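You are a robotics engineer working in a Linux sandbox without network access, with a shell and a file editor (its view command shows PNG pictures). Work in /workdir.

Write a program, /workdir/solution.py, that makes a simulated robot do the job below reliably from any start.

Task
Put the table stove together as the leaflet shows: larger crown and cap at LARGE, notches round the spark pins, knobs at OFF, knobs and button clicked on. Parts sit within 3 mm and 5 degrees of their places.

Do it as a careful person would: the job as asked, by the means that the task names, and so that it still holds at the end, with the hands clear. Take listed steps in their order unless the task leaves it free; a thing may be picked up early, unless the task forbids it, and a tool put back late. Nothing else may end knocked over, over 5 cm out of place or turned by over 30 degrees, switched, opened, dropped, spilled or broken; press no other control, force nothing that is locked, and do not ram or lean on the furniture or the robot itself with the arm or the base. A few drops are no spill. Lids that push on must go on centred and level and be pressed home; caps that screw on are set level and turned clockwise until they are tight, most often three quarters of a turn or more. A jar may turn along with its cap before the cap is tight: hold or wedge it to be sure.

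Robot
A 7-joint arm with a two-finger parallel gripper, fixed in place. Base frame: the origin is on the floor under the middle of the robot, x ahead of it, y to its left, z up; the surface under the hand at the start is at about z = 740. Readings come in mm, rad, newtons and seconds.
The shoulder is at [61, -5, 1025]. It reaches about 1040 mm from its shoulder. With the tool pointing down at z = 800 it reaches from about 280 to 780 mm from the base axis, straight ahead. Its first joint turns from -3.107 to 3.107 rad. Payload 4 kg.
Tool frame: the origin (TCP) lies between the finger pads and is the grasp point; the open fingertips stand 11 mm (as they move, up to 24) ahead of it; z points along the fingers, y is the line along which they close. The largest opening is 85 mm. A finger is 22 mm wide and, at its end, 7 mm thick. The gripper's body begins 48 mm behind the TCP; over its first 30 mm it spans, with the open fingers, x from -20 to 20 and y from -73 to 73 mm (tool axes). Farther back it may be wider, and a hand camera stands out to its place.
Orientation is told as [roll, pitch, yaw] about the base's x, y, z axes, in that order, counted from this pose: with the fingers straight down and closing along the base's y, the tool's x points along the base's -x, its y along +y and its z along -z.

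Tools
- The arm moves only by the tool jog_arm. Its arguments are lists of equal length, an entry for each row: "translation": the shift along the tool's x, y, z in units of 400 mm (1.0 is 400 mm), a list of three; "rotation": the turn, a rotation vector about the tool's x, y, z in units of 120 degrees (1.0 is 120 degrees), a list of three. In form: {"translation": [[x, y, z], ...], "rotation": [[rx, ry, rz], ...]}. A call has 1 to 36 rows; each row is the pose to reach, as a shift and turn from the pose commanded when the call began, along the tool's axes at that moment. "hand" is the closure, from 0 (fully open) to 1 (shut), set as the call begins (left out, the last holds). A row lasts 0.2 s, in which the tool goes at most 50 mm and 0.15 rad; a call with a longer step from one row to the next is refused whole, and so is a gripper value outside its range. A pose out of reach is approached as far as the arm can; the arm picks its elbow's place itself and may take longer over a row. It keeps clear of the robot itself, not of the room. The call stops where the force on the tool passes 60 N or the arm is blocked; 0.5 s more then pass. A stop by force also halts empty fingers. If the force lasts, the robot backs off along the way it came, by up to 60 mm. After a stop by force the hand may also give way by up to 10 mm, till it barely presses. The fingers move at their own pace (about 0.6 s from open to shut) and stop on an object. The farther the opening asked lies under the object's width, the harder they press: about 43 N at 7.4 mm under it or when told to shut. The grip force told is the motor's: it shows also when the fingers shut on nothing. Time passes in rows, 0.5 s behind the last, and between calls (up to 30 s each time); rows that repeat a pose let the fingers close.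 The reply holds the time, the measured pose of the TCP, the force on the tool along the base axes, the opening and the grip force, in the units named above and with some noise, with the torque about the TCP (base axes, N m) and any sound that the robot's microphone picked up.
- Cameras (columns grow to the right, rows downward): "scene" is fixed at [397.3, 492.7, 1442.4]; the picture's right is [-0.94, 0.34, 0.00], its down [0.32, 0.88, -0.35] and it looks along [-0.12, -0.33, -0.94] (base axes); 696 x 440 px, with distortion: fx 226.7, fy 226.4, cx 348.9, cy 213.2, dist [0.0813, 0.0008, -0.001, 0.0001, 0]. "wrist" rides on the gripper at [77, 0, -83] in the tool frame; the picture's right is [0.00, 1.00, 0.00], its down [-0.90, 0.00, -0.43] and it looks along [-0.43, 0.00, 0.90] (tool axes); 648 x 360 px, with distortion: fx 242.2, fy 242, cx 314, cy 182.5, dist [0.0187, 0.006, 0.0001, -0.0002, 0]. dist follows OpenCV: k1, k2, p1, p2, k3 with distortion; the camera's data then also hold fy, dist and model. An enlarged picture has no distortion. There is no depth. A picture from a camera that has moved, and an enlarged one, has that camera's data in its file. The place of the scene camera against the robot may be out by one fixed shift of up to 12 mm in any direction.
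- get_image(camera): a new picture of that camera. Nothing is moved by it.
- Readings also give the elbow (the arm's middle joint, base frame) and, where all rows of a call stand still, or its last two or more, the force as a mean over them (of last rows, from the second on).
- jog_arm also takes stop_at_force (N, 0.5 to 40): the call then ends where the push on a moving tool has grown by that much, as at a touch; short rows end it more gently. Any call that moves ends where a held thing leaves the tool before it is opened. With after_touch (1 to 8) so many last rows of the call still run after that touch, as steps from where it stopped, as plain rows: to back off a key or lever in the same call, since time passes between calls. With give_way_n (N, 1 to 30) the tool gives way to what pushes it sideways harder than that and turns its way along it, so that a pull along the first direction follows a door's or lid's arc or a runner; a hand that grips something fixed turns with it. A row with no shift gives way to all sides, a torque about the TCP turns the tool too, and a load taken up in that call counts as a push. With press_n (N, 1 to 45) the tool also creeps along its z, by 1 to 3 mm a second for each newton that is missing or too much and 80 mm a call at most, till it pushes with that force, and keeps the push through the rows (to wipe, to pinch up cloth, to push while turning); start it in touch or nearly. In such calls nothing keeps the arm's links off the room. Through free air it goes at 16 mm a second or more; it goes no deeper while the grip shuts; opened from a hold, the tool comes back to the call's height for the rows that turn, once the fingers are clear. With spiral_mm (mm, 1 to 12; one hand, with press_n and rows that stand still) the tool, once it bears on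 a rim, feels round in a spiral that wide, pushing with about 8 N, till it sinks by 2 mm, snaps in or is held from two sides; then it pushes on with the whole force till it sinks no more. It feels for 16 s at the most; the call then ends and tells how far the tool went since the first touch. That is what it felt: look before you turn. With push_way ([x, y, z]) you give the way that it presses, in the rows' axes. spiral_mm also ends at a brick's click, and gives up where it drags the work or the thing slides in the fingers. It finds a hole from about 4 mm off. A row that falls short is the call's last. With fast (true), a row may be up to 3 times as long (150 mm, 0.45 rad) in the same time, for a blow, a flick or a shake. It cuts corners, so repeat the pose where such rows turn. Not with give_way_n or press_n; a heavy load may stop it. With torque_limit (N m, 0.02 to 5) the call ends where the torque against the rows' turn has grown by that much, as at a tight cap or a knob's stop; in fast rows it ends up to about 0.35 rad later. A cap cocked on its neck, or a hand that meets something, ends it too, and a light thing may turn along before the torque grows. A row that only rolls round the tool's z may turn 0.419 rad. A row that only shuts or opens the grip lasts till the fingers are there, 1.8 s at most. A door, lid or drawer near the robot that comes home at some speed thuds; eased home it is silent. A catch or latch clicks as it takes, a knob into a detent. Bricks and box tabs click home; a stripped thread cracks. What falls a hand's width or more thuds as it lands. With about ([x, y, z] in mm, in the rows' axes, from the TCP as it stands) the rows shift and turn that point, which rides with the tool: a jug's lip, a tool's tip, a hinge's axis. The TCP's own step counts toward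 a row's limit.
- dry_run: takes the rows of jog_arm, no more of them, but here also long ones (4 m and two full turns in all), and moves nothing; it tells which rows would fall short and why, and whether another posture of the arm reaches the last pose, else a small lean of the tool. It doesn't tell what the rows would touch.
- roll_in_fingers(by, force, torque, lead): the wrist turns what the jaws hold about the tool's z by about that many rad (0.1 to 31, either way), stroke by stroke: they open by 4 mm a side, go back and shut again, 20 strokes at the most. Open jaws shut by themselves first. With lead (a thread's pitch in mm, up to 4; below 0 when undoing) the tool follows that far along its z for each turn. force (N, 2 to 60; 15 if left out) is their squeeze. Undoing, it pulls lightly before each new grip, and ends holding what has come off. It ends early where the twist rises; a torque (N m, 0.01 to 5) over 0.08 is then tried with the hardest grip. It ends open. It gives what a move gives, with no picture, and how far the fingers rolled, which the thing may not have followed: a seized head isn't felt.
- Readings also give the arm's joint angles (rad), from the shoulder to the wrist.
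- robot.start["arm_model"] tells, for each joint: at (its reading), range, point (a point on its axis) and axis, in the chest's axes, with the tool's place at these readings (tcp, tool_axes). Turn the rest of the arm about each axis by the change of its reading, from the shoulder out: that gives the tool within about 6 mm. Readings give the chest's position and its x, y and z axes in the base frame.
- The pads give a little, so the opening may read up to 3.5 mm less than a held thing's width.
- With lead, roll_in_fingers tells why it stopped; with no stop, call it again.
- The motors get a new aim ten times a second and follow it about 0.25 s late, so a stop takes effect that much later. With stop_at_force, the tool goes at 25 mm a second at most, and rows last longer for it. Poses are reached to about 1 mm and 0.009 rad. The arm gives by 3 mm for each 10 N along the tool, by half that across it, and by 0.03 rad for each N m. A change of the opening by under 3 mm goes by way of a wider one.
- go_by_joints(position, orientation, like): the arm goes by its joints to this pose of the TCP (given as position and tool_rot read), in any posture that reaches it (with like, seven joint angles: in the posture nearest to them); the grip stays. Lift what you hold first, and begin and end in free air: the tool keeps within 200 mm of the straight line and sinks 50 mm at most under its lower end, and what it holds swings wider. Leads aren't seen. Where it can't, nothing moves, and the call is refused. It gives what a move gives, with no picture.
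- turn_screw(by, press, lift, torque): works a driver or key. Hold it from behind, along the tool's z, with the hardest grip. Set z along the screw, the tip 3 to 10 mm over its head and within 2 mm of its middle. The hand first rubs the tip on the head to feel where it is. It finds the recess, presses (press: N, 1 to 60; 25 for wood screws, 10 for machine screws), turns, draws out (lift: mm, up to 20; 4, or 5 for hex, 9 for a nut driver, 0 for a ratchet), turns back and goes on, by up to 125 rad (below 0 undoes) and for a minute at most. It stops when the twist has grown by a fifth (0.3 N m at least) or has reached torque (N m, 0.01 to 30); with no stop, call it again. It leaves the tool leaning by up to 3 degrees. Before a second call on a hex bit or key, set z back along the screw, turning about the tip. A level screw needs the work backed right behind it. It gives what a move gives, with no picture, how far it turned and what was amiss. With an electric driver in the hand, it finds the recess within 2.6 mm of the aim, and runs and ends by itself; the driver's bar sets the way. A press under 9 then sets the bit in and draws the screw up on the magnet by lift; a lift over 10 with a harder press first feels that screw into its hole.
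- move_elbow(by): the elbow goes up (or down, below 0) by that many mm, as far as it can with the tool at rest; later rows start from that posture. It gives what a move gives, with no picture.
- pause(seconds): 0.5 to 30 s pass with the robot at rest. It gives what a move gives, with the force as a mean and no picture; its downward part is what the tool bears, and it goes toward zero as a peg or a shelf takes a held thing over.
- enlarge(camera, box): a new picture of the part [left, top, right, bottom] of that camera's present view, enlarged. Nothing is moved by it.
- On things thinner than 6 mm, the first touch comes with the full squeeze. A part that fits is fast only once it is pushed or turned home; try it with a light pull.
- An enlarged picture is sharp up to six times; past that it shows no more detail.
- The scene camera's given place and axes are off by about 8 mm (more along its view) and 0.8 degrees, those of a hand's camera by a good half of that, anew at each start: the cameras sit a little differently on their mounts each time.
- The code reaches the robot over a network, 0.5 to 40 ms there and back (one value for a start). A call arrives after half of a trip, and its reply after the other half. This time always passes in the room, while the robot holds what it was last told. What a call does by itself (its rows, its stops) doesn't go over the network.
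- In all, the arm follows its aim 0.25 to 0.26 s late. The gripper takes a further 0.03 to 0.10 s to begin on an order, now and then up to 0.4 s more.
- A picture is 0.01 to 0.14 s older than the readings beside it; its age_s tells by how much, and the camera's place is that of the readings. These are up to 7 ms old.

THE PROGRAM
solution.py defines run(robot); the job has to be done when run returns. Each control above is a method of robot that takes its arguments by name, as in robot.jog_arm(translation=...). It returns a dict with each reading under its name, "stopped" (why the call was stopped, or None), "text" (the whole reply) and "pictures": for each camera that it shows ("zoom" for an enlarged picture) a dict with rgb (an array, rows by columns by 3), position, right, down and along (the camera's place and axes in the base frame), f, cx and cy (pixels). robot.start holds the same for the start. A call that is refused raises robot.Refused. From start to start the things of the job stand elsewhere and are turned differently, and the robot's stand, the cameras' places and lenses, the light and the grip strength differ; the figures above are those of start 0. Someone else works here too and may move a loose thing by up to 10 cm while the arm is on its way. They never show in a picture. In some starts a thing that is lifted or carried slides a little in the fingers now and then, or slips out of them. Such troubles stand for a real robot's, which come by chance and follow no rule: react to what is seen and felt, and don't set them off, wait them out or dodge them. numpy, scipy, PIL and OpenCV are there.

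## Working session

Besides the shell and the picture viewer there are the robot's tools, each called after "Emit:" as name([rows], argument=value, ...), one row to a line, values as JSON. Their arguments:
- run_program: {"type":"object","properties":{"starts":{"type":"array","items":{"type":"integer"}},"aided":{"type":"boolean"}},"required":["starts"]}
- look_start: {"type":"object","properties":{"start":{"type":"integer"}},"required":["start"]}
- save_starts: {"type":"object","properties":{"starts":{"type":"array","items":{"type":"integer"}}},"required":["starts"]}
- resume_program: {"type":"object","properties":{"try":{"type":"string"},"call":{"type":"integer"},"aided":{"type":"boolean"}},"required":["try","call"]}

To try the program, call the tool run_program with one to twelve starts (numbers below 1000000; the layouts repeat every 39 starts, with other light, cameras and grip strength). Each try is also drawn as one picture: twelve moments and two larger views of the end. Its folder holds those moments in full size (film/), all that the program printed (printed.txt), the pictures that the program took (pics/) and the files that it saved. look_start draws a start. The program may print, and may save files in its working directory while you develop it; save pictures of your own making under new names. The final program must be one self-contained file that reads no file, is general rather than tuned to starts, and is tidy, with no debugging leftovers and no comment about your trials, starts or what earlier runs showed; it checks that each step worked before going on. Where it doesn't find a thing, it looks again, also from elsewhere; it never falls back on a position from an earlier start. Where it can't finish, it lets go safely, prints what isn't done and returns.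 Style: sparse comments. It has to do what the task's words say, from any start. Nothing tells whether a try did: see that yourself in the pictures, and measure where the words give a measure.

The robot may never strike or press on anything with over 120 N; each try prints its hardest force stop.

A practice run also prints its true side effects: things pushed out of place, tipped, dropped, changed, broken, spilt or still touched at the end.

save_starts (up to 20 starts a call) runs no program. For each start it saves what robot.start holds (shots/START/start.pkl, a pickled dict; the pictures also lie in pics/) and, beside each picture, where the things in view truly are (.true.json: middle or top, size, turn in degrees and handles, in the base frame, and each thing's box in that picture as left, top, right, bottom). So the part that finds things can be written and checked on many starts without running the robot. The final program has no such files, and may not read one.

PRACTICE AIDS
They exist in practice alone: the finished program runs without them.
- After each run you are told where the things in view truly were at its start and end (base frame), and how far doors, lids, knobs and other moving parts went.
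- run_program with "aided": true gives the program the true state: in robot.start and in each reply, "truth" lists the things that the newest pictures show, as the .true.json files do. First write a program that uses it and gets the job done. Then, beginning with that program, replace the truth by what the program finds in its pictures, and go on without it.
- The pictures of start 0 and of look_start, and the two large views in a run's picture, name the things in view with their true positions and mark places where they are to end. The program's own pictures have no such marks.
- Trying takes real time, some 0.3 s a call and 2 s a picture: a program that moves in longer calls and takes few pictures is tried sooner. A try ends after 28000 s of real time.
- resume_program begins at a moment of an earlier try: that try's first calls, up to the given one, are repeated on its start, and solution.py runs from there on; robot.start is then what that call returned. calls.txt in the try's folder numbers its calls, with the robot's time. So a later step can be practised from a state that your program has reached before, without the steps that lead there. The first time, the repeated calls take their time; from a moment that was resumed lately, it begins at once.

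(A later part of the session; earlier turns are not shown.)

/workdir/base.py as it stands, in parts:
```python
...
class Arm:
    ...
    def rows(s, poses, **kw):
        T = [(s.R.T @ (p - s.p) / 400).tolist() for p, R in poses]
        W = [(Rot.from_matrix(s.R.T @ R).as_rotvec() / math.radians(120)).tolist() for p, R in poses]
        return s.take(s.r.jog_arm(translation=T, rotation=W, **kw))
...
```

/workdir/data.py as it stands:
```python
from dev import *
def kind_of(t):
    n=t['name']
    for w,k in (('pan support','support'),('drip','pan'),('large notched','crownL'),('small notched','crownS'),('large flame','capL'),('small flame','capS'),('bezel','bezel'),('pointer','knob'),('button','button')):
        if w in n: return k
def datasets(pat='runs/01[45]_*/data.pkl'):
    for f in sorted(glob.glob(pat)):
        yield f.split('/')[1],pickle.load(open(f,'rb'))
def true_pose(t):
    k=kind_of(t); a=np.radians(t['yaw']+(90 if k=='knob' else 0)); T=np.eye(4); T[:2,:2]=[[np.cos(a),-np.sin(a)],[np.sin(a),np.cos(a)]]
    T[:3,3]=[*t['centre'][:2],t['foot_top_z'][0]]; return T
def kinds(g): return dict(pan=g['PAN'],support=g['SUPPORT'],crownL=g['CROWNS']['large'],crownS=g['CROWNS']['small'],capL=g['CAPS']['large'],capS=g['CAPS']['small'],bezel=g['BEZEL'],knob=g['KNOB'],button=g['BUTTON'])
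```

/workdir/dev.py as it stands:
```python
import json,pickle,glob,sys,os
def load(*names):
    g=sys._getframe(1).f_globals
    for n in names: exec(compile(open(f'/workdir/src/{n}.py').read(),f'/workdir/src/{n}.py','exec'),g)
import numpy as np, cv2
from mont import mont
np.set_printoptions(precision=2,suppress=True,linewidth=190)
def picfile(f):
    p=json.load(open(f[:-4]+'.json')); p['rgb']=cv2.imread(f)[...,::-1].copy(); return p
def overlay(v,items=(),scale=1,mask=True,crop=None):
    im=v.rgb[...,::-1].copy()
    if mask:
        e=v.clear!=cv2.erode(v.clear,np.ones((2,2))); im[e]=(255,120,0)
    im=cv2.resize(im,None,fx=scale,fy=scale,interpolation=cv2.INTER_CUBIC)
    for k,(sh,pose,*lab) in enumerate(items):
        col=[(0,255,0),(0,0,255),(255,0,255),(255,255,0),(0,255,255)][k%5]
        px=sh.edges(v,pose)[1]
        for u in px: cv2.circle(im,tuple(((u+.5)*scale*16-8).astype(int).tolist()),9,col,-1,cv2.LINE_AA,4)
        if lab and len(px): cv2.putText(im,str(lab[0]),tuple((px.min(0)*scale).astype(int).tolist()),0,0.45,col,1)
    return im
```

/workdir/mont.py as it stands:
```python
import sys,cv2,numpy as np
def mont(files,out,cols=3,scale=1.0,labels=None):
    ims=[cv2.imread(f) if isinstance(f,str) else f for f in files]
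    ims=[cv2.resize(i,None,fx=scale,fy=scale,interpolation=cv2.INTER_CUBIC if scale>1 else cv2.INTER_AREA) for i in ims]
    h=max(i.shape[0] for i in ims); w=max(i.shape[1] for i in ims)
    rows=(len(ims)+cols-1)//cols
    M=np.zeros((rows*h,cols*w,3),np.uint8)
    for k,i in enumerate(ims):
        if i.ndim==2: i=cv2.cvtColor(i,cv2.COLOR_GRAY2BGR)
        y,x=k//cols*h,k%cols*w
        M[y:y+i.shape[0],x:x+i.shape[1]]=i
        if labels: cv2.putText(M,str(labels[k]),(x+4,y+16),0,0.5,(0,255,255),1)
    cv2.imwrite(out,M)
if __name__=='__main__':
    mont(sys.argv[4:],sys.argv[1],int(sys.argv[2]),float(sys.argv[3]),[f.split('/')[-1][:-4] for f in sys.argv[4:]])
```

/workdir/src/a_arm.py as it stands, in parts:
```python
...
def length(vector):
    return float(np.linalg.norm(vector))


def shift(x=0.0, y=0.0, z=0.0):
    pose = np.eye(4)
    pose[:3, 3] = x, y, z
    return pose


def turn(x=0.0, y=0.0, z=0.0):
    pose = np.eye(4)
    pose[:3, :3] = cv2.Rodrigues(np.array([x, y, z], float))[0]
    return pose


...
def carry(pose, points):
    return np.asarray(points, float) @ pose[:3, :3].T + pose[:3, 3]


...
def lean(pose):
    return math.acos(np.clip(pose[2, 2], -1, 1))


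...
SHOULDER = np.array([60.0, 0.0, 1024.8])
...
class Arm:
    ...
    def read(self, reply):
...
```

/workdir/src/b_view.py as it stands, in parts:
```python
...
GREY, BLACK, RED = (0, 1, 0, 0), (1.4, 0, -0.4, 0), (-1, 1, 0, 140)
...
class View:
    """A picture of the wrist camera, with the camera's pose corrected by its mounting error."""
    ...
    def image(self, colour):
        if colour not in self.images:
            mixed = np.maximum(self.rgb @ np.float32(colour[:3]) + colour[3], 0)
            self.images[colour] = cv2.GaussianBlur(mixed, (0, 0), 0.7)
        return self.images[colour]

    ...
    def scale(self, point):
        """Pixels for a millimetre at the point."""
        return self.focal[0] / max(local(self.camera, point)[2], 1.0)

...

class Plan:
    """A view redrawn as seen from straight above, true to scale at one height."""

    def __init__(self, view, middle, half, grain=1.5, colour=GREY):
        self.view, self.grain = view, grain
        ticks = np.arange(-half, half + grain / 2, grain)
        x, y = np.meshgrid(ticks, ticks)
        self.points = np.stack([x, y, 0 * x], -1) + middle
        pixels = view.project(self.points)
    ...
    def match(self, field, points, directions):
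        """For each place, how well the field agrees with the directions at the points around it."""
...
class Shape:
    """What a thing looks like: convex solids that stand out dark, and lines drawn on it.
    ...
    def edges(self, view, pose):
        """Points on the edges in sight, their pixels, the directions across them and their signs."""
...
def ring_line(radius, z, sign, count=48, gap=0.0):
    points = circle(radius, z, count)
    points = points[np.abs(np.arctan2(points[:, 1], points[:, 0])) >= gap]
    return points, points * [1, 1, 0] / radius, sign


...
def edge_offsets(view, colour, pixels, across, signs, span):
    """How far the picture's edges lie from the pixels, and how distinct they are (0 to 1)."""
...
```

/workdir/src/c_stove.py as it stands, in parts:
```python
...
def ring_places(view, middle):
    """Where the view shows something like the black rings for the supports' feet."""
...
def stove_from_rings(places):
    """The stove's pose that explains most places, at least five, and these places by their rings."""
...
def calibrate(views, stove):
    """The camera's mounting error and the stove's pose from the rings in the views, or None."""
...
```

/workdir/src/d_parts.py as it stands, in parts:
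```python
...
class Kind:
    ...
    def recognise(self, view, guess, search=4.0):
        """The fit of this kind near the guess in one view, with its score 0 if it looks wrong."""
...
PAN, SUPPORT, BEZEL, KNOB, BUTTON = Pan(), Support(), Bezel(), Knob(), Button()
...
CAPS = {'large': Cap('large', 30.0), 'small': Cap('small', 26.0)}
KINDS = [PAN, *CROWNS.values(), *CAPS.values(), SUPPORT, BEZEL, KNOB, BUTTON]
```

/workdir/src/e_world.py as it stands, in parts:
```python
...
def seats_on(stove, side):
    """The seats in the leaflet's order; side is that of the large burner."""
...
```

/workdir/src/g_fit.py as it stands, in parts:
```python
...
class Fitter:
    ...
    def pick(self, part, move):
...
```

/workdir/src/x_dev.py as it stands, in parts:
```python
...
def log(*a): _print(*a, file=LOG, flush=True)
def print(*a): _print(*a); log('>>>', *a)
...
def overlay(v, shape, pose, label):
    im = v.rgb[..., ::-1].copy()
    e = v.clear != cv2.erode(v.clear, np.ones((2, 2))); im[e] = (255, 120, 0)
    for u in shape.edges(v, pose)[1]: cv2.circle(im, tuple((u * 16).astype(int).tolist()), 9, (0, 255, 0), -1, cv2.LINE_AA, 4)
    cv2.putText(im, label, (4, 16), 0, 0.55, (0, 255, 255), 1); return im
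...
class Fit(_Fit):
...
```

View /workdir/v/m1.png

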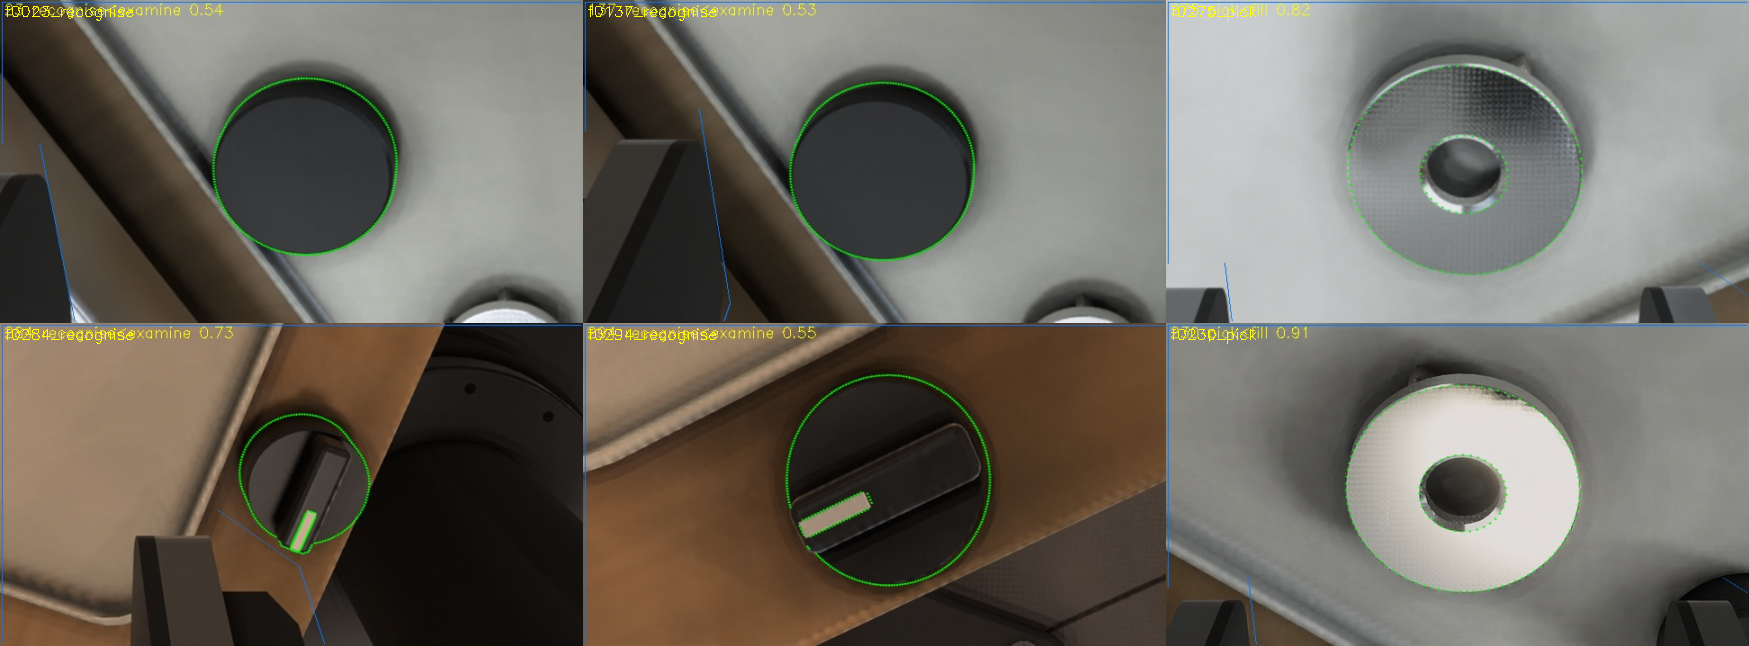

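```bash
cd /workdir; cat > rp.py <<'E'
"""replay helpers: pictures of a run by call number"""
from data import *
import re
load('a_arm','b_view','c_stove','d_parts','e_world')
K={k.name:k for k in KINDS}
def pics(run):
    calls=[int(l.split()[0]) for l in open(f'runs/{run}/calls.txt') if l.split()[-1] in('get_image','enlarge')]
    fs=sorted((f for f in glob.glob(f'runs/{run}/pics/*.png') if not os.path.basename(f).startswith('000')),key=lambda f:int(os.path.basename(f).split('_')[0]))
    assert len(fs)==len(calls),(len(fs),len(calls))
    return dict(zip(calls,fs))
def view(f,opening=85,mount=np.zeros(6)):
    p=picfile(f); v=View(p,mount,np.eye(4),opening)
    it=shift(77,0,-83); it[:3,:3]=np.array([[0,1,0],[-.9026,0,-.4305],[-.4305,0,.9026]]).T
    return View(p,mount,v.given@np.linalg.inv(it),opening)
def entries(run,who,name):
    for l in open(f'runs/{run}/log.txt'):
        m=re.match(r'(\d+) (\S+) (.*) score (\S+) .*\] \[(.*)\] lean (\S+) TRUE d=\[(.*)\]',l)
        if m and m[2]==who and m[3]==name:
            yield int(m[1]),float(m[4]),np.array(m[5].split(),float),np.array(m[7].split(),float)
E
cat > t15.py <<'E'
from rp import *
for run,name,calls in (('020_start1','small cap',(23,137,140)),('020_start1','large cap',None),('020_start2','small cap',None),('020_start22','knob',(294,296))):
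    P=pics(run); k=K[name]
    for c,s,p,d in entries(run,'recognise<examine',name):
        if calls and c not in calls: continue
        v=view(P[c]); g=shift(*(p-d*[0,0,1]))
        f=Fit(k.rough,g,[v],[4,4,0,0,0,0],4,0.0)
        pts,px,ac,sg,_=k.rough.edges(v,f.pose)
        o,dd=edge_offsets(v,k.shape.colour,px,ac,sg,5)
        a=np.degrees(np.arctan2(-ac[:,1],ac[:,0]))%360
        print(run,name,c,s,'scale %.1f'%v.scale(p),'f',round(f.score,2),np.array([np.median(o[(a//30)==i]) for i in range(12)]).round(1),dd.mean().round(2))
E
python3 t15.py
```

```text
020_start1 small cap 23 0.54 scale 3.8 f 0.36 [ 0.1 -0.   0.2 -0.4 -0.6 -1.9  0.4  2.4  0.3 -0.7  1.5 -0.7] 0.63
020_start1 small cap 137 0.53 scale 3.8 f 0.35 [-1.5 -0.3  0.4 -0.2 -0.3 -1.8 -1.9  0.1 -1.  -2.3  1.3 -2. ] 0.62
020_start1 small cap 140 0.51 scale 4.4 f 0.21 [-1.7  0.1  2.6 -0.6  2.9 -0.5  0.8  0.4  0.6 -1.9  2.3  0.9] 0.57
020_start1 large cap 35 0.92 scale 4.2 f 0.47 [-0.1  0.3  0.1 -0.3 -0.5  0.4 -2.5 -3.1 -3.5 -2.6 -1.6 -0.8] 0.99
020_start1 large cap 118 1.0 scale 4.3 f 0.37 [-0.9 -0.1  0.3  0.1 -0.9 -1.9 -3.  -3.9 -4.4 -4.2 -3.4 -2.2] 1.0
020_start2 small cap 21 0.79 scale 3.9 f 0.44 [ 0.5  0.8  0.2 -2.  -0.7 -0.1  0.5  0.1 -1.1 -2.8 -4.5  1.1] 0.94
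020_start2 small cap 149 0.92 scale 4.8 f 0.42 [ 1.4 -4.1 -2.4 -0.5  0.4 -0.1 -2.  -4.   0.3 -1.2  1.9 -0.3] 0.92
020_start22 knob 294 0.55 scale 6.3 f 0.2 [ 1.5 -1.6  1.2 -0.8  1.3  0.1 -1.   2.5 -1.7 -0.8  0.6 -3.3] 0.55
020_start22 knob 296 0.54 scale 6.4 f 0.22 [-1.6  2.6 -0.7  0.7  0.5  0.5 -0.8 -0.6 -3.7 -0.6  1.9 -0. ] 0.57
```

```bash
cd /workdir; cat > t15.py <<'E'
from rp import *
ims=[]
for run,name,calls in (('020_start1','small cap',(23,137,140)),('020_start1','large cap',None),('020_start2','small cap',None),('020_start22','knob',(294,296))):
    P=pics(run); k=K[name]
    for c,s,p,d in entries(run,'recognise<examine',name):
        if calls and c not in calls: continue
        v=view(P[c]); g=shift(*(p-d*[0,0,1]))
        f=Fit(k.rough,g,[v],[9,9,0,0,0,0],12,0.0)
        f=Fit(k.rough,f.pose,[v],[4,4,9,0,0,0],4,0.0)
        f=Fit(k.rough,f.pose,[v],[4,4,9,0,0,0],2,0.0)
        pts,px,ac,sg,_=k.rough.edges(v,f.pose)
        o,dd=edge_offsets(v,k.shape.colour,px,ac,sg,5)
        a=np.degrees(np.arctan2(-ac[:,1],ac[:,0]))%360
        print(run,name,c,s,'scale %.1f'%v.scale(p),'f',round(f.score,2),(f.pose-g)[:3,3],np.array([np.median(o[(a//30)==i]) for i in range(12)]).round(1),dd.mean().round(2))
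        if c in (137,294,118): 
            im=overlay(v,[(k.rough,f.pose)],3); m=(px.mean(0)*3).astype(int); cv2.imwrite(f'v/o{c}.png',im[max(0,m[1]-420):m[1]+420,m[0]-420:m[0]+420])
E
python3 t15.py; python3 mont.py v/m1.png 3 0.75 v/o137.png v/o118.png v/o294.png
```

```text
020_start1 small cap 23 0.54 scale 3.8 f 0.57 [-3.62  5.05 -2.88] [-4.2  4.1 -4.8  0.5 -0.1 -0.8 -0.1 -0.   0.1  0.  -0.  -0.1] 0.76
020_start1 small cap 137 0.53 scale 3.8 f 0.56 [-3.47  4.94 -2.38] [-3.1  3.7 -2.2  0.5 -0.3 -0.9 -0.   0.1  0.2  0.  -0.  -0.1] 0.78
020_start1 small cap 140 0.51 scale 4.4 f 0.54 [-1.48  6.43 -1.55] [-4.8 -4.6 -4.1 -0.1 -0.1  0.2  0.1 -0.1 -0.2 -0.5  0.5  0.9] 0.67
020_start1 large cap 35 0.92 scale 4.2 f 0.9 [-4.96 -2.88 -3.57] [ 0.1 -0.1 -0.3 -0.1  0.2  0.1  0.1  0.  -0.4 -0.2  0.1  0.2] 0.96
020_start1 large cap 118 1.0 scale 4.3 f 1.0 [-5.1  -2.3  -3.58] [ 0.  -0.   0.   0.1 -0.  -0.   0.1  0.  -0.   0.   0.   0. ] 1.0
020_start2 small cap 21 0.79 scale 3.9 f 0.78 [-0.6  -1.49 -8.44] [-3.7  3.2  0.5  0.1 -0.1 -0.3  0.1  0.1  0.  -0.  -0.1 -0.1] 0.94
020_start2 small cap 149 0.92 scale 4.8 f 0.92 [-1.92 -1.99 -7.55] [ 0.1 -0.1 -0.1 -0.   0.   0.1  0.  -0.1 -0.  -0.1  0.3  0.6] 0.96
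020_start22 knob 294 0.55 scale 6.3 f 0.5 [ 1.48  2.66 18.16] [-1.3  0.3 -0.  -2.   0.1 -1.9  0.8  0.2 -2.  -0.6  1.2  2.2] 0.86
020_start22 knob 296 0.54 scale 6.4 f 0.52 [ 1.44  2.62 18.38] [-1.4 -0.   0.2 -1.8 -1.2 -1.3  1.2  0.  -2.4 -1.5  0.6  1.3] 0.87
```

View /workdir/v/m1.png

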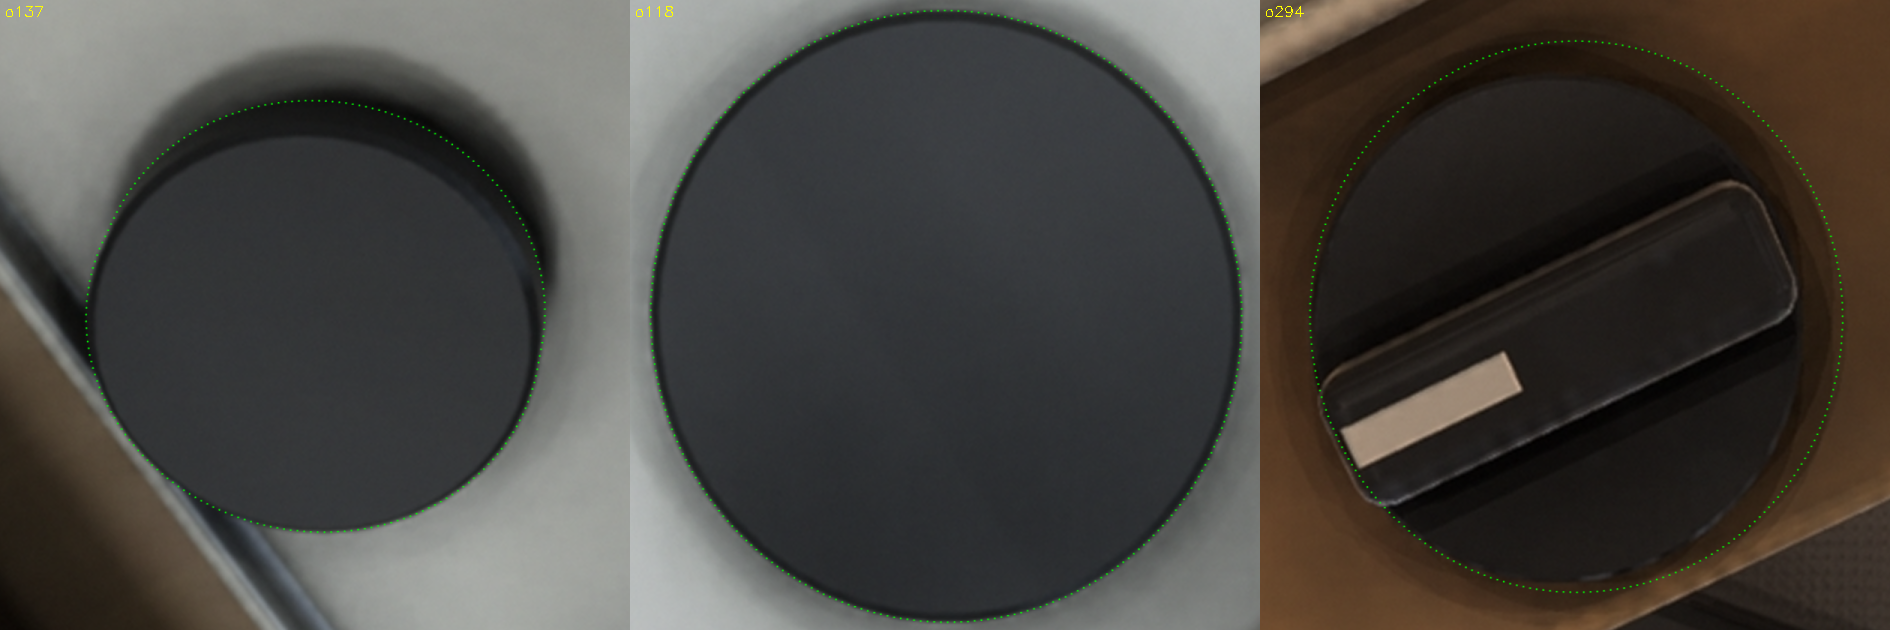

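```bash
cd /workdir; cat >> rp.py <<'E'
def mount_of(run):
    f=f'runs/{run}/mount.npy'
    if not os.path.exists(f):
        P=pics(run); cs=sorted(P); vs=[view(P[c]) for c in cs[1:9]]
        middle=SHOULDER*[1,1,0]+carry(turn(z=.45),[470,0,794.6])
        st=stove_from_rings(ring_places(vs[0],middle))[0]
        m,st=calibrate(vs[1:],st); np.save(f,np.r_[m,st.ravel()])
    return np.load(f)[:6]
def all_entries(run):
    for l in open(f'runs/{run}/log.txt'):
        m=re.match(r'(\d+) (\S+) (.*) score (\S+) .*\] \[(.*)\] lean (\S+) TRUE d=\[(.*)\]',l)
        if m: yield int(m[1]),m[2],m[3],float(m[4]),np.array(m[5].split(),float),np.array(m[7].split(),float)
E
cat > t16.py <<'E'
from rp import *
# data set of enlarged pictures: (run, call, kind, file, mount, found place, error)
D=[]
for run in sorted(os.path.basename(r) for r in glob.glob('runs/02[0-9]_*')):
    P=pics(run); m=mount_of(run)
    for c,who,name,s,p,d in all_entries(run):
        if who.startswith('recognise<examine'): D.append((run,c,name,P[c],m,s,p,d))
pickle.dump(D,open('v/zoomset.pkl','wb')); print(len(D), sum(length(e[7][:2])<3 for e in D))
E
python3 t16.py
cat > t17.py <<'E'
from rp import *
import collections
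if len(sys.argv)>1: exec(open(sys.argv[1]).read())
K={k.name:k for k in KINDS}
D=pickle.load(open('v/zoomset.pkl','rb')); R=collections.defaultdict(list); F=collections.defaultdict(list); rng=np.random.default_rng(0)
for run,c,name,f,m,s,p,d in D:
    k=K[name]; v=view(f,60,m); true=length(d[:2])<3 and abs(d[2])<8
    if k is SUPPORT: continue
    t=p-d if true else p
    fit=k.recognise(v,shift(*t+rng.normal(0,1,3)*[1,1,1]))
    if true: R[name].append((fit.score,*(fit.pose[:3,3]-t),math.degrees(lean(fit.pose))))
    else: F[name].append(fit.score)
for n in K:
    if n in R:
        a=np.array(R[n]); print(n.ljust(13),len(a),'low',np.sort(a[:,0])[:5],'xy rms %.2f'%np.sqrt((a[:,1:3]**2).mean()),'z mean %.2f sd %.2f max %.1f'%(a[:,3].mean(),a[:,3].std(),np.abs(a[:,3]).max()),'lean %.1f max %.1f'%(a[:,4].mean(),a[:,4].max()),'false',len(F[n]),np.sort(F[n])[::-1][:3])
E
python3 t17.py
```

```text
193 189
drip pan      30 low [0.59 0.84 0.9  0.91 0.92] xy rms 0.52 z mean 0.04 sd 0.29 max 0.9 lean 0.6 max 1.6 false 0 []
large crown   14 low [0.94 0.95 0.95 0.97 0.98] xy rms 0.64 z mean -0.05 sd 0.35 max 0.7 lean 0.2 max 0.9 false 0 []
small crown   18 low [0.95 0.95 0.96 0.96 0.96] xy rms 0.56 z mean -0.10 sd 0.25 max 0.6 lean 0.2 max 0.6 false 0 []
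large cap     13 low [0.81 0.81 0.83 0.89 0.89] xy rms 0.54 z mean -1.05 sd 0.27 max 1.8 lean 0.7 max 1.1 false 2 [0.49 0.45]
small cap     23 low [0.48 0.5  0.5  0.51 0.52] xy rms 0.93 z mean 0.17 sd 1.31 max 4.0 lean 3.2 max 7.1 false 0 []
knob bezel    26 low [0.71 0.75 0.75 0.76 0.77] xy rms 0.57 z mean 0.72 sd 1.47 max 3.1 lean 1.8 max 6.1 false 1 [0.7]
knob          30 low [0.59 0.61 0.61 0.73 0.74] xy rms 0.58 z mean 0.04 sd 0.35 max 0.8 lean 0.2 max 1.3 false 0 []
spark button  11 low [0.95 0.95 0.95 0.99 0.99] xy rms 0.75 z mean -0.97 sd 0.63 max 2.1 lean 1.0 max 2.2 false 0 []
```

```bash
cd /workdir; cat > v/varA.py <<'E'
def slopes(self, colour, pixels, across, span):
    stride = max(0.5, span / 10)
    offsets = np.arange(-round(span / stride) - 2, round(span / stride) + 3) * stride
    profile = self.pick(self.image(colour), pixels[:, None] + offsets[:, None] * across[:, None])
    return (profile[:, 2:] - profile[:, :-2]) / (2 * stride), offsets[1:-1], profile[:, 2:-2]
View.slopes=slopes
GA,GB,GC=[float(x) for x in os.environ.get('G','100,25,3').split(',')]
def edge_offsets(view, colour, pixels, across, signs, span):
    slopes, offsets, level = view.slopes(colour, pixels, across, span)
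    slopes = np.where(signs[:, None] == 0, np.abs(slopes), slopes * signs[:, None])
    middle = slopes[:, 1:-1]
    crests = np.where((middle >= slopes[:, :-2]) & (middle >= slopes[:, 2:]), middle, 0)
    crests *= np.clip(GA/(level+GB),1,GC)
    i = (crests * (1 - 0.5 * (offsets[1:-1] / offsets[-1]) ** 2)).argmax(1)
    k = np.arange(len(i))
    before, best, after = slopes[k, i], slopes[k, i + 1], slopes[k, i + 2]
    fine = np.clip(0.5 * (before - after) / np.minimum(before - 2 * best + after, -1e-6), -0.5, 0.5)
    return offsets[i + 1] + fine * (offsets[1] - offsets[0]), np.clip((crests[k, i] - 1.5) / 4, 0, 1)
if os.environ.get('TOP'):
    for k in CAPS.values():
        r=k.radius; k.shape=Shape(k.rough.solids,[ring_line(r-float(os.environ['TOP']),11.2,-1,72)],BLACK)
E
(G=100,25,3 python3 t17.py v/varA.py > v/a.txt & G=100,25,3 TOP=1.0 python3 t17.py v/varA.py > v/b.txt; wait); cat v/a.txt; grep cap v/b.txt;  (G=120,10,5 TOP=1.3 python3 t17.py v/varA.py > v/a.txt & G=120,10,5 TOP=0.8 python3 t17.py v/varA.py > v/b.txt; wait); cat v/a.txt; grep cap v/b.txt
```

```text
Traceback (most recent call last):
  File "/workdir/t17.py", line 10, in <module>
    fit=k.recognise(v,shift(*t+rng.normal(0,1,3)*[1,1,1]))
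  File "/workdir/src/d_parts.py", line 109, in recognise
    fit = Fit(self.rough, guess, [view], [4, 4, 1.5, 0.03, 0.03, 0.06], search)
  File "/workdir/src/b_view.py", line 214, in __init__
    offsets, distinct = edge_offsets(view, shape.colour, pixels, across, signs, span)
                        ~~~~~~~~~~~~^^^^^^^^^^^^^^^^^^^^^^^^^^^^^^^^^^^^^^^^^^^^^^^^^
  File "/workdir/src/b_view.py", line 176, in edge_offsets
    slopes, offsets = view.slopes(colour, pixels, across, span)
    ^^^^^^^^^^^^^^^
ValueError: too many values to unpack (expected 2)
Traceback (most recent call last):
  File "/workdir/t17.py", line 10, in <module>
    fit=k.recognise(v,shift(*t+rng.normal(0,1,3)*[1,1,1]))
  File "/workdir/src/d_parts.py", line 109, in recognise
    fit = Fit(self.rough, guess, [view], [4, 4, 1.5, 0.03, 0.03, 0.06], search)
  File "/workdir/src/b_view.py", line 214, in __init__
    offsets, distinct = edge_offsets(view, shape.colour, pixels, across, signs, span)
                        ~~~~~~~~~~~~^^^^^^^^^^^^^^^^^^^^^^^^^^^^^^^^^^^^^^^^^^^^^^^^^
  File "/workdir/src/b_view.py", line 176, in edge_offsets
    slopes, offsets = view.slopes(colour, pixels, across, span)
    ^^^^^^^^^^^^^^^
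ValueError: too many values to unpack (expected 2)
Traceback (most recent call last):
Traceback (most recent call last):
  File "/workdir/t17.py", line 10, in <module>
    fit=k.recognise(v,shift(*t+rng.normal(0,1,3)*[1,1,1]))
  File "/workdir/src/d_parts.py", line 109, in recognise
    fit = Fit(self.rough, guess, [view], [4, 4, 1.5, 0.03, 0.03, 0.06], search)
  File "/workdir/src/b_view.py", line 214, in __init__
    offsets, distinct = edge_offsets(view, shape.colour, pixels, across, signs, span)
                        ~~~~~~~~~~~~^^^^^^^^^^^^^^^^^^^^^^^^^^^^^^^^^^^^^^^^^^^^^^^^^
  File "/workdir/src/b_view.py", line 176, in edge_offsets
    slopes, offsets = view.slopes(colour, pixels, across, span)
    ^^^^^^^^^^^^^^^
ValueError: too many values to unpack (expected 2)
  File "/workdir/t17.py", line 10, in <module>
    fit=k.recognise(v,shift(*t+rng.normal(0,1,3)*[1,1,1]))
  File "/workdir/src/d_parts.py", line 109, in recognise
    fit = Fit(self.rough, guess, [view], [4, 4, 1.5, 0.03, 0.03, 0.06], search)
  File "/workdir/src/b_view.py", line 214, in __init__
    offsets, distinct = edge_offsets(view, shape.colour, pixels, across, signs, span)
                        ~~~~~~~~~~~~^^^^^^^^^^^^^^^^^^^^^^^^^^^^^^^^^^^^^^^^^^^^^^^^^
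  File "/workdir/src/b_view.py", line 176, in edge_offsets
    slopes, offsets = view.slopes(colour, pixels, across, span)
    ^^^^^^^^^^^^^^^
ValueError: too many values to unpack (expected 2)
```

```bash
cd /workdir; sed -i 's/exec(open(sys.argv\[1\]).read())/exec(open(sys.argv[1]).read(),sys.modules["rp"].__dict__)/' t17.py
(G=100,25,3 python3 t17.py v/varA.py > v/a.txt & G=100,25,3 TOP=1.0 python3 t17.py v/varA.py > v/b.txt; wait); cat v/a.txt; grep cap v/b.txt;  (G=120,10,5 TOP=1.3 python3 t17.py v/varA.py > v/a.txt & G=120,10,5 TOP=0.8 python3 t17.py v/varA.py > v/b.txt; wait); cat v/a.txt; grep cap v/b.txt
```

```text
drip pan      30 low [0.6  0.86 0.9  0.92 0.93] xy rms 0.52 z mean 0.04 sd 0.30 max 1.0 lean 0.6 max 1.6 false 0 []
large crown   14 low [0.94 0.96 0.96 0.97 0.98] xy rms 0.64 z mean -0.05 sd 0.35 max 0.7 lean 0.2 max 0.9 false 0 []
small crown   18 low [0.95 0.95 0.96 0.96 0.97] xy rms 0.55 z mean -0.10 sd 0.24 max 0.6 lean 0.2 max 0.6 false 0 []
large cap     13 low [0.8  0.83 0.84 0.9  0.9 ] xy rms 0.54 z mean -1.05 sd 0.27 max 1.8 lean 0.7 max 1.1 false 2 [0.52 0.51]
small cap     23 low [0.54 0.54 0.54 0.55 0.55] xy rms 0.90 z mean 0.08 sd 1.42 max 4.2 lean 2.6 max 4.7 false 0 []
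knob bezel    26 low [0.7  0.75 0.76 0.76 0.77] xy rms 0.57 z mean 0.73 sd 1.47 max 3.1 lean 1.8 max 6.2 false 1 [0.7]
knob          30 low [0.63 0.66 0.68 0.75 0.76] xy rms 0.55 z mean -0.05 sd 0.45 max 1.3 lean 0.4 max 5.9 false 0 []
spark button  11 low [0.95 0.95 0.95 0.98 0.99] xy rms 0.74 z mean -0.98 sd 0.64 max 2.1 lean 0.9 max 2.2 false 0 []
large cap     13 low [0.71 0.76 0.8  0.85 0.85] xy rms 0.50 z mean -1.65 sd 0.32 max 2.6 lean 0.6 max 1.0 false 2 [0.4  0.39]
small cap     23 low [0.48 0.48 0.5  0.51 0.51] xy rms 0.89 z mean -0.43 sd 1.79 max 3.9 lean 2.2 max 4.5 false 0 []
drip pan      30 low [0.61 0.88 0.91 0.92 0.92] xy rms 0.52 z mean 0.04 sd 0.30 max 1.0 lean 0.6 max 1.7 false 0 []
large crown   14 low [0.95 0.96 0.96 0.97 0.98] xy rms 0.64 z mean -0.05 sd 0.35 max 0.7 lean 0.2 max 0.9 false 0 []
small crown   18 low [0.96 0.96 0.96 0.96 0.96] xy rms 0.55 z mean -0.10 sd 0.25 max 0.6 lean 0.2 max 0.6 false 0 []
large cap     13 low [0.76 0.77 0.81 0.88 0.88] xy rms 0.58 z mean -0.47 sd 0.32 max 1.4 lean 0.6 max 1.0 false 2 [0.41 0.41]
small cap     23 low [0.5  0.5  0.51 0.51 0.51] xy rms 0.88 z mean 0.37 sd 1.30 max 4.5 lean 2.3 max 4.1 false 0 []
knob bezel    26 low [0.67 0.7  0.76 0.76 0.76] xy rms 0.58 z mean 0.82 sd 1.40 max 3.1 lean 2.0 max 7.5 false 1 [0.53]
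knob          30 low [0.66 0.72 0.74 0.76 0.76] xy rms 0.55 z mean -0.05 sd 0.49 max 1.7 lean 0.4 max 5.4 false 0 []
spark button  11 low [0.94 0.95 0.95 0.99 1.  ] xy rms 0.75 z mean -0.97 sd 0.63 max 2.2 lean 0.9 max 2.0 false 0 []
large cap     13 low [0.72 0.75 0.8  0.84 0.85] xy rms 0.57 z mean -2.45 sd 0.37 max 3.5 lean 0.8 max 1.3 false 2 [0.41 0.41]
small cap     23 low [0.48 0.49 0.51 0.52 0.52] xy rms 0.88 z mean -1.04 sd 2.00 max 3.9 lean 2.2 max 4.0 false 0 []
```

```bash
cd /workdir; cat > t18.py <<'E'
from rp import *
D=pickle.load(open('v/zoomset.pkl','rb')); rows=[]; seen=set()
for run,c,name,f,m,s,p,d in D:
    if name!=sys.argv[1] or length(d[:2])>3 or (run,s>0.8) in seen: continue
    seen.add((run,s>0.8))
    k=K[name]; v=view(f,60,m); t=p-d; t[2]=743.7
    fit=Fit(k.rough,shift(*t),[v],[2,2,0,0,0,0],2,0.0)
    pts,px,ac,sg,_=k.rough.edges(v,fit.pose); sc=v.scale(t)
    o=np.arange(-4,4.01,0.1)*sc
    pr=v.pick(v.rgb,px[:,None]+o[:,None]*ac[:,None]).transpose(1,0,2)
    pr=cv2.resize(np.clip(pr.astype(float)**0.6*11,0,255).astype(np.uint8),(900,81))[...,::-1].copy(); pr[40,::6]=(0,255,0)
    cv2.putText(pr,f'{run} {c} {s} {fit.score:.2f} tilt {math.degrees(math.acos((v.eye-t)[2]/length(v.eye-t))):.0f}',(2,12),0,.45,(0,255,255)); rows.append(pr)
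cv2.imwrite('v/m1.png',np.vstack(rows[:9]))
E
python3 t18.py "small cap"
```

```text
(no output)
```

View /workdir/v/m1.png

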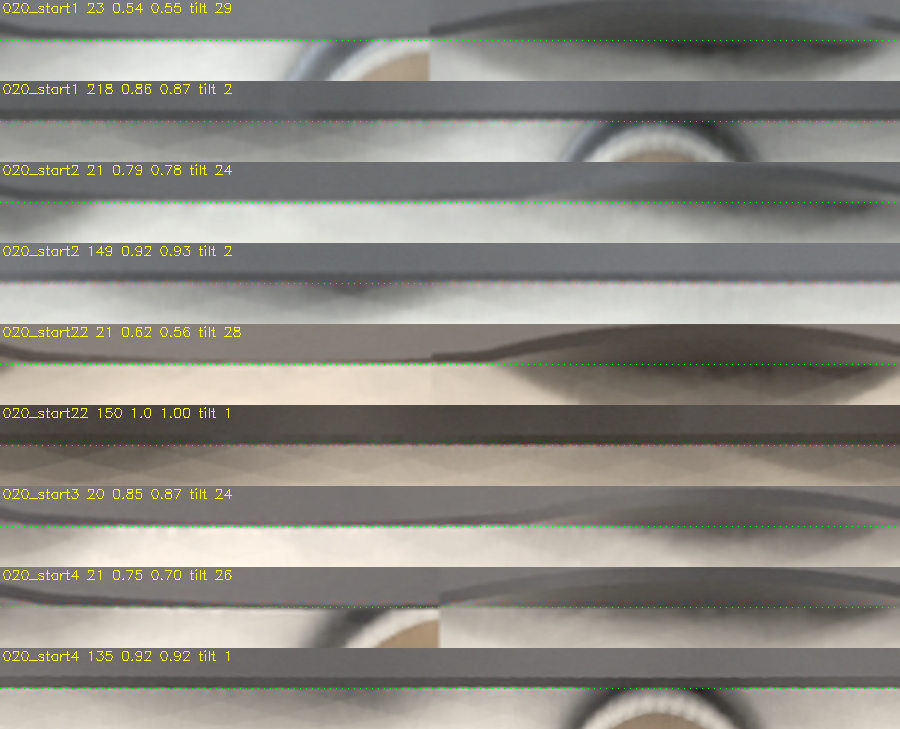

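```bash
cd /workdir; grep -hE "slide_fit|^slide|^down|^proud|fill<work" runs/020_start3/log.txt | sed -E 's/  +/ /g; s/sight [0-9.]+ //; s/slide_fit<//' | awk '!/^proud/ || 1' | cut -c1-150 | grep -vE "bezel|support" | sed -n '1,200p' | grep -vE "^proud.*\[\]$" | head -70
```

```text
69 pick drip pan score 0.59 swell 0.4 [ 0. -0. -0.2 -0.1 -0.1 0. ] [387. 463.7 743.5] lean 0.0 TRUE d=[ 0. -0.3 -0.5] yaw -0 tilt 0
72 has_slid drip pan score 0.55 swell 0.4 [-1.2 1. -0.1 0.4 -0.4 -0. ] [484.1 88.9 828.5] lean 0.4 TRUE d=[-0.9 -0.1 -0.5] yaw -0 tilt 1
slide drip pan [-1.1 1. -0.5 0.4 -0.4 -0. ] 3.6
down drip pan [-0.5 0.4 -0.1 0.2 -0.3 0.1] False [-1.3 -0.6 2.3]
77 fill<work drip pan score 0.54 swell -0.2 [-0. 0.7 0.7 -0.7 -1.4 -0. ] [482.9 89. 795.3] lean 1.6 TRUE d=[-1.3 0. 0.3] yaw -0 tilt 0
87 pick drip pan score 0.65 swell -0.6 [ 0.1 0.1 0.2 0.1 -0.1 0. ] [ 362.8 -490.4 744.5] lean 0.9 TRUE d=[1.8 0.7 0.5] yaw 0 tilt 0
90 has_slid drip pan score 0.69 swell -0.6 [-0. 0.1 0.1 1.1 -0.4 0. ] [ 479.6 -131.9 828.1] lean 1.6 TRUE d=[1.5 0.9 0.1] yaw -0 tilt 2
slide drip pan [-0. 0.3 -1. 1.1 -0.4 0. ] 5.4
down drip pan [-0.3 0.8 0.2 -0. -0. -0. ] True [ 0.2 -0.7 0.2]
95 fill<work drip pan score 0.63 swell -0.1 [-1.1 -0.7 0.4 -0.1 -0. 0. ] [ 476.9 -132.2 795.1] lean 0.1 TRUE d=[-0.1 -0.2 0.1] yaw -0 tilt 0
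110 pick large crown score 0.94 swell 0.1 [ 0. -0. 0. -0.1 -0. 0. ] [723.5 276.4 740.1] lean 0.7 TRUE d=[0.4 0.4 0.1] yaw 0 tilt 1
113 has_slid large crown score 0.95 swell 0.1 [-0. 0. -0.1 -0. 0.1 3. ] [484.5 87.6 837.8] lean 0.2 TRUE d=[ 0.5 -0.4 -0.2] yaw -0 tilt 0
slide large crown [ 0.1 0. -0.1 0. -0.1 3. ] 57.1
down large crown [ 0.2 -0.4 0. -0.1 0.1 -0. ] True [ 0.4 0.3 -0.2]
118 fill<work large crown score 0.98 swell 0.0 [0. 0.3 0. 0.1 0.2 0.2] [483.4 88.2 803. ] lean 0.2 TRUE d=[ 0.3 0.2 -0. ] yaw -0 tilt 0
127 pick small crown score 0.91 swell 0.1 [-0. -0. -0. -0. 0.1 0. ] [ 577.1 -289.3 744. ] lean 0.4 TRUE d=[ 0.2 -0.3 -0. ] yaw -0 tilt 0
161 pick small crown score 0.95 swell 0.0 [ 0.1 -0. 0.2 -0. -0.1 0. ] [ 549.2 -344.8 744.1] lean 0.1 TRUE d=[ 0.2 -0.9 0.1] yaw 0 tilt 0
165 has_slid small crown score 0.91 swell 0.0 [ 0.1 -0. 0.1 -0. 0. 0. ] [ 477. -132.2 837.8] lean 0.3 TRUE d=[-0.1 -0.2 -0.2] yaw -0 tilt 0
slide small crown [-0.1 0. 0.1 0. -0. 0. ] 49.6
down small crown [-0.3 -0.3 -0.2 -0.1 -0.1 0. ] True [-0.2 -0.7 0.5]
170 fill<work small crown score 0.96 swell 0.1 [-0.9 0.3 -0. 0.1 0.1 0. ] [ 478.8 -131.7 802.9] lean 0.1 TRUE d=[ 0.7 0.3 -0.1] yaw -0 tilt 0
185 pick large cap score 0.82 swell -0.0 [ 0. -0.1 -0.1 -0.1 -0.2 -0. ] [477.7 258. 744. ] lean 1.2 TRUE d=[-0.4 -1. -0.4] yaw -0 tilt 1
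188 has_slid large cap score 0.85 swell -0.0 [-0. -0. -0. 0.1 0.1 0. ] [485.6 85.9 852. ] lean 0.3 TRUE d=[-0.4 -0.1 -0.4] yaw 0 tilt 1
slide large cap [-0. -0. -0. 0.1 0.1 0. ] 60.0
down large cap [ 0.3 0.2 0.3 0. -0.1 -0. ] True [-1.6 0.6 0. ]
193 fill<work large cap score 0.32 swell -0.0 [ 0.6 -0.1 -0.6 0.3 -0.1 0. ] [484. 88.5 818.1] lean 0.3 TRUE d=[-0. -0.5 -1.3] yaw -0 tilt 0
203 pick small cap score 0.65 swell 0.5 [-0. -0.4 0.2 0.8 -0.6 0. ] [ 494. -317.3 743.8] lean 2.3 TRUE d=[-0.1 -0.5 -0.6] yaw -0 tilt 0
206 has_slid small cap score 0.86 swell 0.5 [ 0. 0.7 -0.5 -1.3 1. 0. ] [ 477.3 -132.6 851.6] lean 0.4 TRUE d=[ 0.3 -0.6 -0.8] yaw -0 tilt 1
slide small cap [-0.1 0.6 -0.5 -1.3 1. 0. ] 51.2
down small cap [-0.3 1. 0.3 -0.1 -0.1 0.2] False [-0.5 1.6 3.7]
211 fill<work small cap score 0.39 swell -0.0 [-0.3 -0. 0.1 -0.2 -0.1 0. ] [ 477.6 -131.3 818.7] lean 0.2 TRUE d=[ 0.6 -0.3 -0.7] yaw 0 tilt 0
294 pick knob score 1.00 swell 0.3 [ 0.3 -0. 0.5 0. 0.4 0. ] [420.5 330.5 744.5] lean 0.8 TRUE d=[ 0.7 -0.6 1. ] yaw -0 tilt 0
297 has_slid knob score 0.99 swell 0.3 [-0.1 0. -0.2 -0. 0.1 0. ] [358.4 88.9 835.1] lean 0.1 TRUE d=[ 0.4 -0.1 0.6] yaw -0 tilt 1
slide knob [-0.1 0. -0.2 -0. 0.1 0. ] 8.9
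down knob [-0.6 0.5 0.8 -0.2 0.2 -0.1] True [ 0.4 -0.3 0.5]
proud [-0.5 -0.6 -0.8 -0.2 -0.2 0.1] [ 0.4 -0.3 0.5] ['snap']
proud [-0.5 -0.6 -0.8 -0.2 -0.2 0.1] [ 0.4 -0.3 0.5] ['snap']
proud [-0.5 -0.6 -0.6 -0.2 0.1 0. ] [-0.53 -0.23 4.27] ['snap']
304 fill<work knob score 0.71 swell 0.1 [-0.5 -0. -0.1 -0.2 -0. -0.3] [356. 91.7 799.6] lean 0.2 TRUE d=[-0. -0.3 -0.9] yaw 0 tilt 0
313 pick knob score 0.96 swell 0.3 [ 0.2 -0. 0.3 0. 0.3 0. ] [ 342.5 -320.6 744.5] lean 1.0 TRUE d=[ 0.6 0.3 -0. ] yaw 0 tilt 0
316 has_slid knob score 0.95 swell 0.3 [-0. -0. -2.5 -0.3 -0.8 0.3] [ 351.6 -127.6 830.1] lean 0.5 TRUE d=[0.5 0.4 0.6] yaw -0 tilt 1
slide knob [ 0.2 -0.1 -2.5 -0.3 -0.8 0.3] 8.6
down knob [-0.7 0.6 0.6 -0.1 0.2 0.2] True [ 1.1 2. -2.6]
proud [-0.6 -0.6 -0.6 -0.1 -0.2 -0.2] [ 1.1 2. -2.6] ['snap']
proud [-0.6 -0.6 -0.6 -0.1 -0.2 -0.2] [ 1.1 2. -2.6] ['snap']
proud [-0.7 -0.6 -0.4 -0.1 0.2 -0.2] [-1.09 3.04 4.18] ['snap']
323 fill<work knob score 0.70 swell 0.1 [-0.1 0.1 0.1 -0.1 0. -0.1] [ 350.8 -128.1 799.7] lean 0.1 TRUE d=[-0.2 -0.1 -0.8] yaw -0 tilt 0
332 pick spark button score 0.94 swell -0.1 [-0. 0. -0. -0. 0.1 -0. ] [ 418.7 -353.4 743.7] lean 0.2 TRUE d=[ 0.7 0.6 -0.5] yaw 0 tilt 0
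335 has_slid spark button score 0.86 swell -0.1 [-0. 0.1 0.1 -0.2 7.9 0. ] [353.6 -19.5 830.4] lean 7.9 TRUE d=[ 0.5 0.5 -0.9] yaw -0 tilt 0
slide spark button [-0.4 0.1 0.2 -0.2 7.9 0. ] 17.4
down spark button [-0.2 0.6 1.9 -0.2 0.3 -0. ] True [0.2 0.5 2.9]
proud [-0.5 -0.3 2.7 -0.2 0.1 -0.1] [-0.41 0.54 4.38] ['snap']
343 fill<work spark button score 0.99 swell -0.0 [-0.2 0.2 -0.1 0.1 0.2 -0. ] [353.5 -18.1 797.5] lean 0.2 TRUE d=[ 0.5 -0.1 -0.7] yaw -0 tilt 0
```

```bash
cd /workdir; python3 - <<'E'
p='src/b_view.py'; s=open(p).read()
a=s.index("    def slopes(self, colour, pixels, across, span):"); b=s.index("class Plan:")
s=s[:a].rstrip()+"\n\n\n"+s[b:]
s=s.replace('''    slopes, offsets = view.slopes(colour, pixels, across, span)
    slopes = np.where(signs[:, None] == 0, np.abs(slopes), slopes * signs[:, None])
    middle = slopes[:, 1:-1]
    crests = np.where((middle >= slopes[:, :-2]) & (middle >= slopes[:, 2:]), middle, 0)
    i = (crests * (1 - 0.5 * (offsets[1:-1] / offsets[-1]) ** 2)).argmax(1)
    k = np.arange(len(i))
    before, best, after = slopes[k, i], slopes[k, i + 1], slopes[k, i + 2]
    fine = np.clip(0.5 * (before - after) / np.minimum(before - 2 * best + after, -1e-6), -0.5, 0.5)
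    return offsets[i + 1] + fine * (offsets[1] - offsets[0]), np.clip((crests[k, i] - 1.5) / 4, 0, 1)
''','''    stride = max(0.5, span / 10)
    offsets = np.arange(-round(span / stride) - 2, round(span / stride) + 3) * stride
    profile = view.pick(view.image(colour), pixels[:, None] + offsets[:, None] * across[:, None])
    slopes = (profile[:, 2:] - profile[:, :-2]) / (2 * stride)
    slopes = np.where(signs[:, None] == 0, np.abs(slopes), slopes * signs[:, None])
    middle = slopes[:, 1:-1]
    crests = np.where((middle >= slopes[:, :-2]) & (middle >= slopes[:, 2:]), middle, 0)
    crests *= np.clip(110 / (profile[:, 2:-2] + 18), 1, 4)      # in the dark, a small step counts for more
    i = (crests * (1 - 0.5 * (offsets[2:-2] / offsets[-2]) ** 2)).argmax(1)
    k = np.arange(len(i))
    before, best, after = slopes[k, i], slopes[k, i + 1], slopes[k, i + 2]
    fine = np.clip(0.5 * (before - after) / np.minimum(before - 2 * best + after, -1e-6), -0.5, 0.5)
    return offsets[i + 2] + fine * stride, np.clip((crests[k, i] - 1.5) / 4, 0, 1)
''')
open(p,'w').write(s)
E
cat > t19.py <<'E'
from rp import *
import collections
if len(sys.argv)>1: exec(open(sys.argv[1]).read(),sys.modules["rp"].__dict__)
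R=collections.defaultdict(list); ims=[]
for run in sorted(os.path.basename(r) for r in glob.glob('runs/020_*')):
    P=pics(run); m=mount_of(run); st=np.load(f'runs/{run}/mount.npy')[6:].reshape(4,4)
    for c,who,name,s,p,d in all_entries(run):
        if who!='fill<work': continue
        k=K[name]; seat=min((q for q in seats_on(st,-1) if q.kind is k),key=lambda q:length(q.place-p))
        v=view(P[c],{'drip pan':17,'knob':20.5,'spark button':30,'knob bezel':52.5,'pan support':60}.get(name,2*k.radius+11),m)
        f=Fit(k.shape,seat.pose,[v],[1.5,1.5,2,.03,.03,.1*bool(k.period)],3)
        g=Fit(k.shape,seat.pose,[v],[1.5,1.5,0,0,0,.1*bool(k.period)],3)
        R[name].append((f.score,g.score,*f.change[:3],math.degrees(lean(f.pose)),length(g.change[:2]),math.degrees(g.change[5])))
        if 'cap' in name or 'pan'==name[-3:]:
            cv2.imwrite(f'v/s_{name[-3:]}_{run[9:]}_{c}.png',overlay(v,[(k.shape,g.pose,'%.2f'%g.score)],1))
for n,a in R.items():
    a=np.array(a); print(n.ljust(13),len(a),'free',np.sort(a[:,0])[:3],'level',np.sort(a[:,1])[:3],'loss %.2f'%(a[:,0]-a[:,1]).max(),'max',np.abs(a[:,2:]).max(0).round(1))
E
rm -f v/s_*; python3 t19.py; python3 mont.py v/m1.png 4 0.7 $(ls v/s_cap* | head -8) $(ls v/s_pan* | head -4)
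```

```text
drip pan      12 free [0.5  0.52 0.52] level [0.57 0.57 0.58] loss 0.04 max [1.5 1.6 0.9 1.3 1.5 0. ]
large crown   6 free [0.94 0.96 0.96] level [0.86 0.94 0.96] loss 0.09 max [0.9 0.9 0.7 0.2 1.1 0.2]
small crown   6 free [0.89 0.95 0.97] level [0.89 0.95 0.97] loss 0.00 max [0.9 0.8 0.5 0.3 1.  0.3]
large cap     6 free [0.36 0.51 0.58] level [0.37 0.49 0.52] loss 0.06 max [1.7 2.  1.9 1.9 1.8 0. ]
small cap     6 free [0.5  0.54 0.54] level [0.5  0.52 0.54] loss 0.02 max [0.5 1.6 0.6 1.2 1.8 0. ]
pan support   12 free [0.79 0.8  0.8 ] level [0.62 0.67 0.71] loss 0.18 max [1.3 1.4 0.9 0.2 1.4 0.3]
knob bezel    12 free [0.65 0.73 0.82] level [0.57 0.73 0.74] loss 0.15 max [0.9 1.  2.  1.9 1.2 0. ]
knob          11 free [0.67 0.68 0.68] level [0.66 0.67 0.67] loss 0.02 max [0.4 0.4 0.5 0.4 0.4 0.6]
spark button  5 free [0.84 0.98 0.98] level [0.84 0.97 0.97] loss 0.01 max [0.2 0.6 1.1 1.  0.4 0. ]
```

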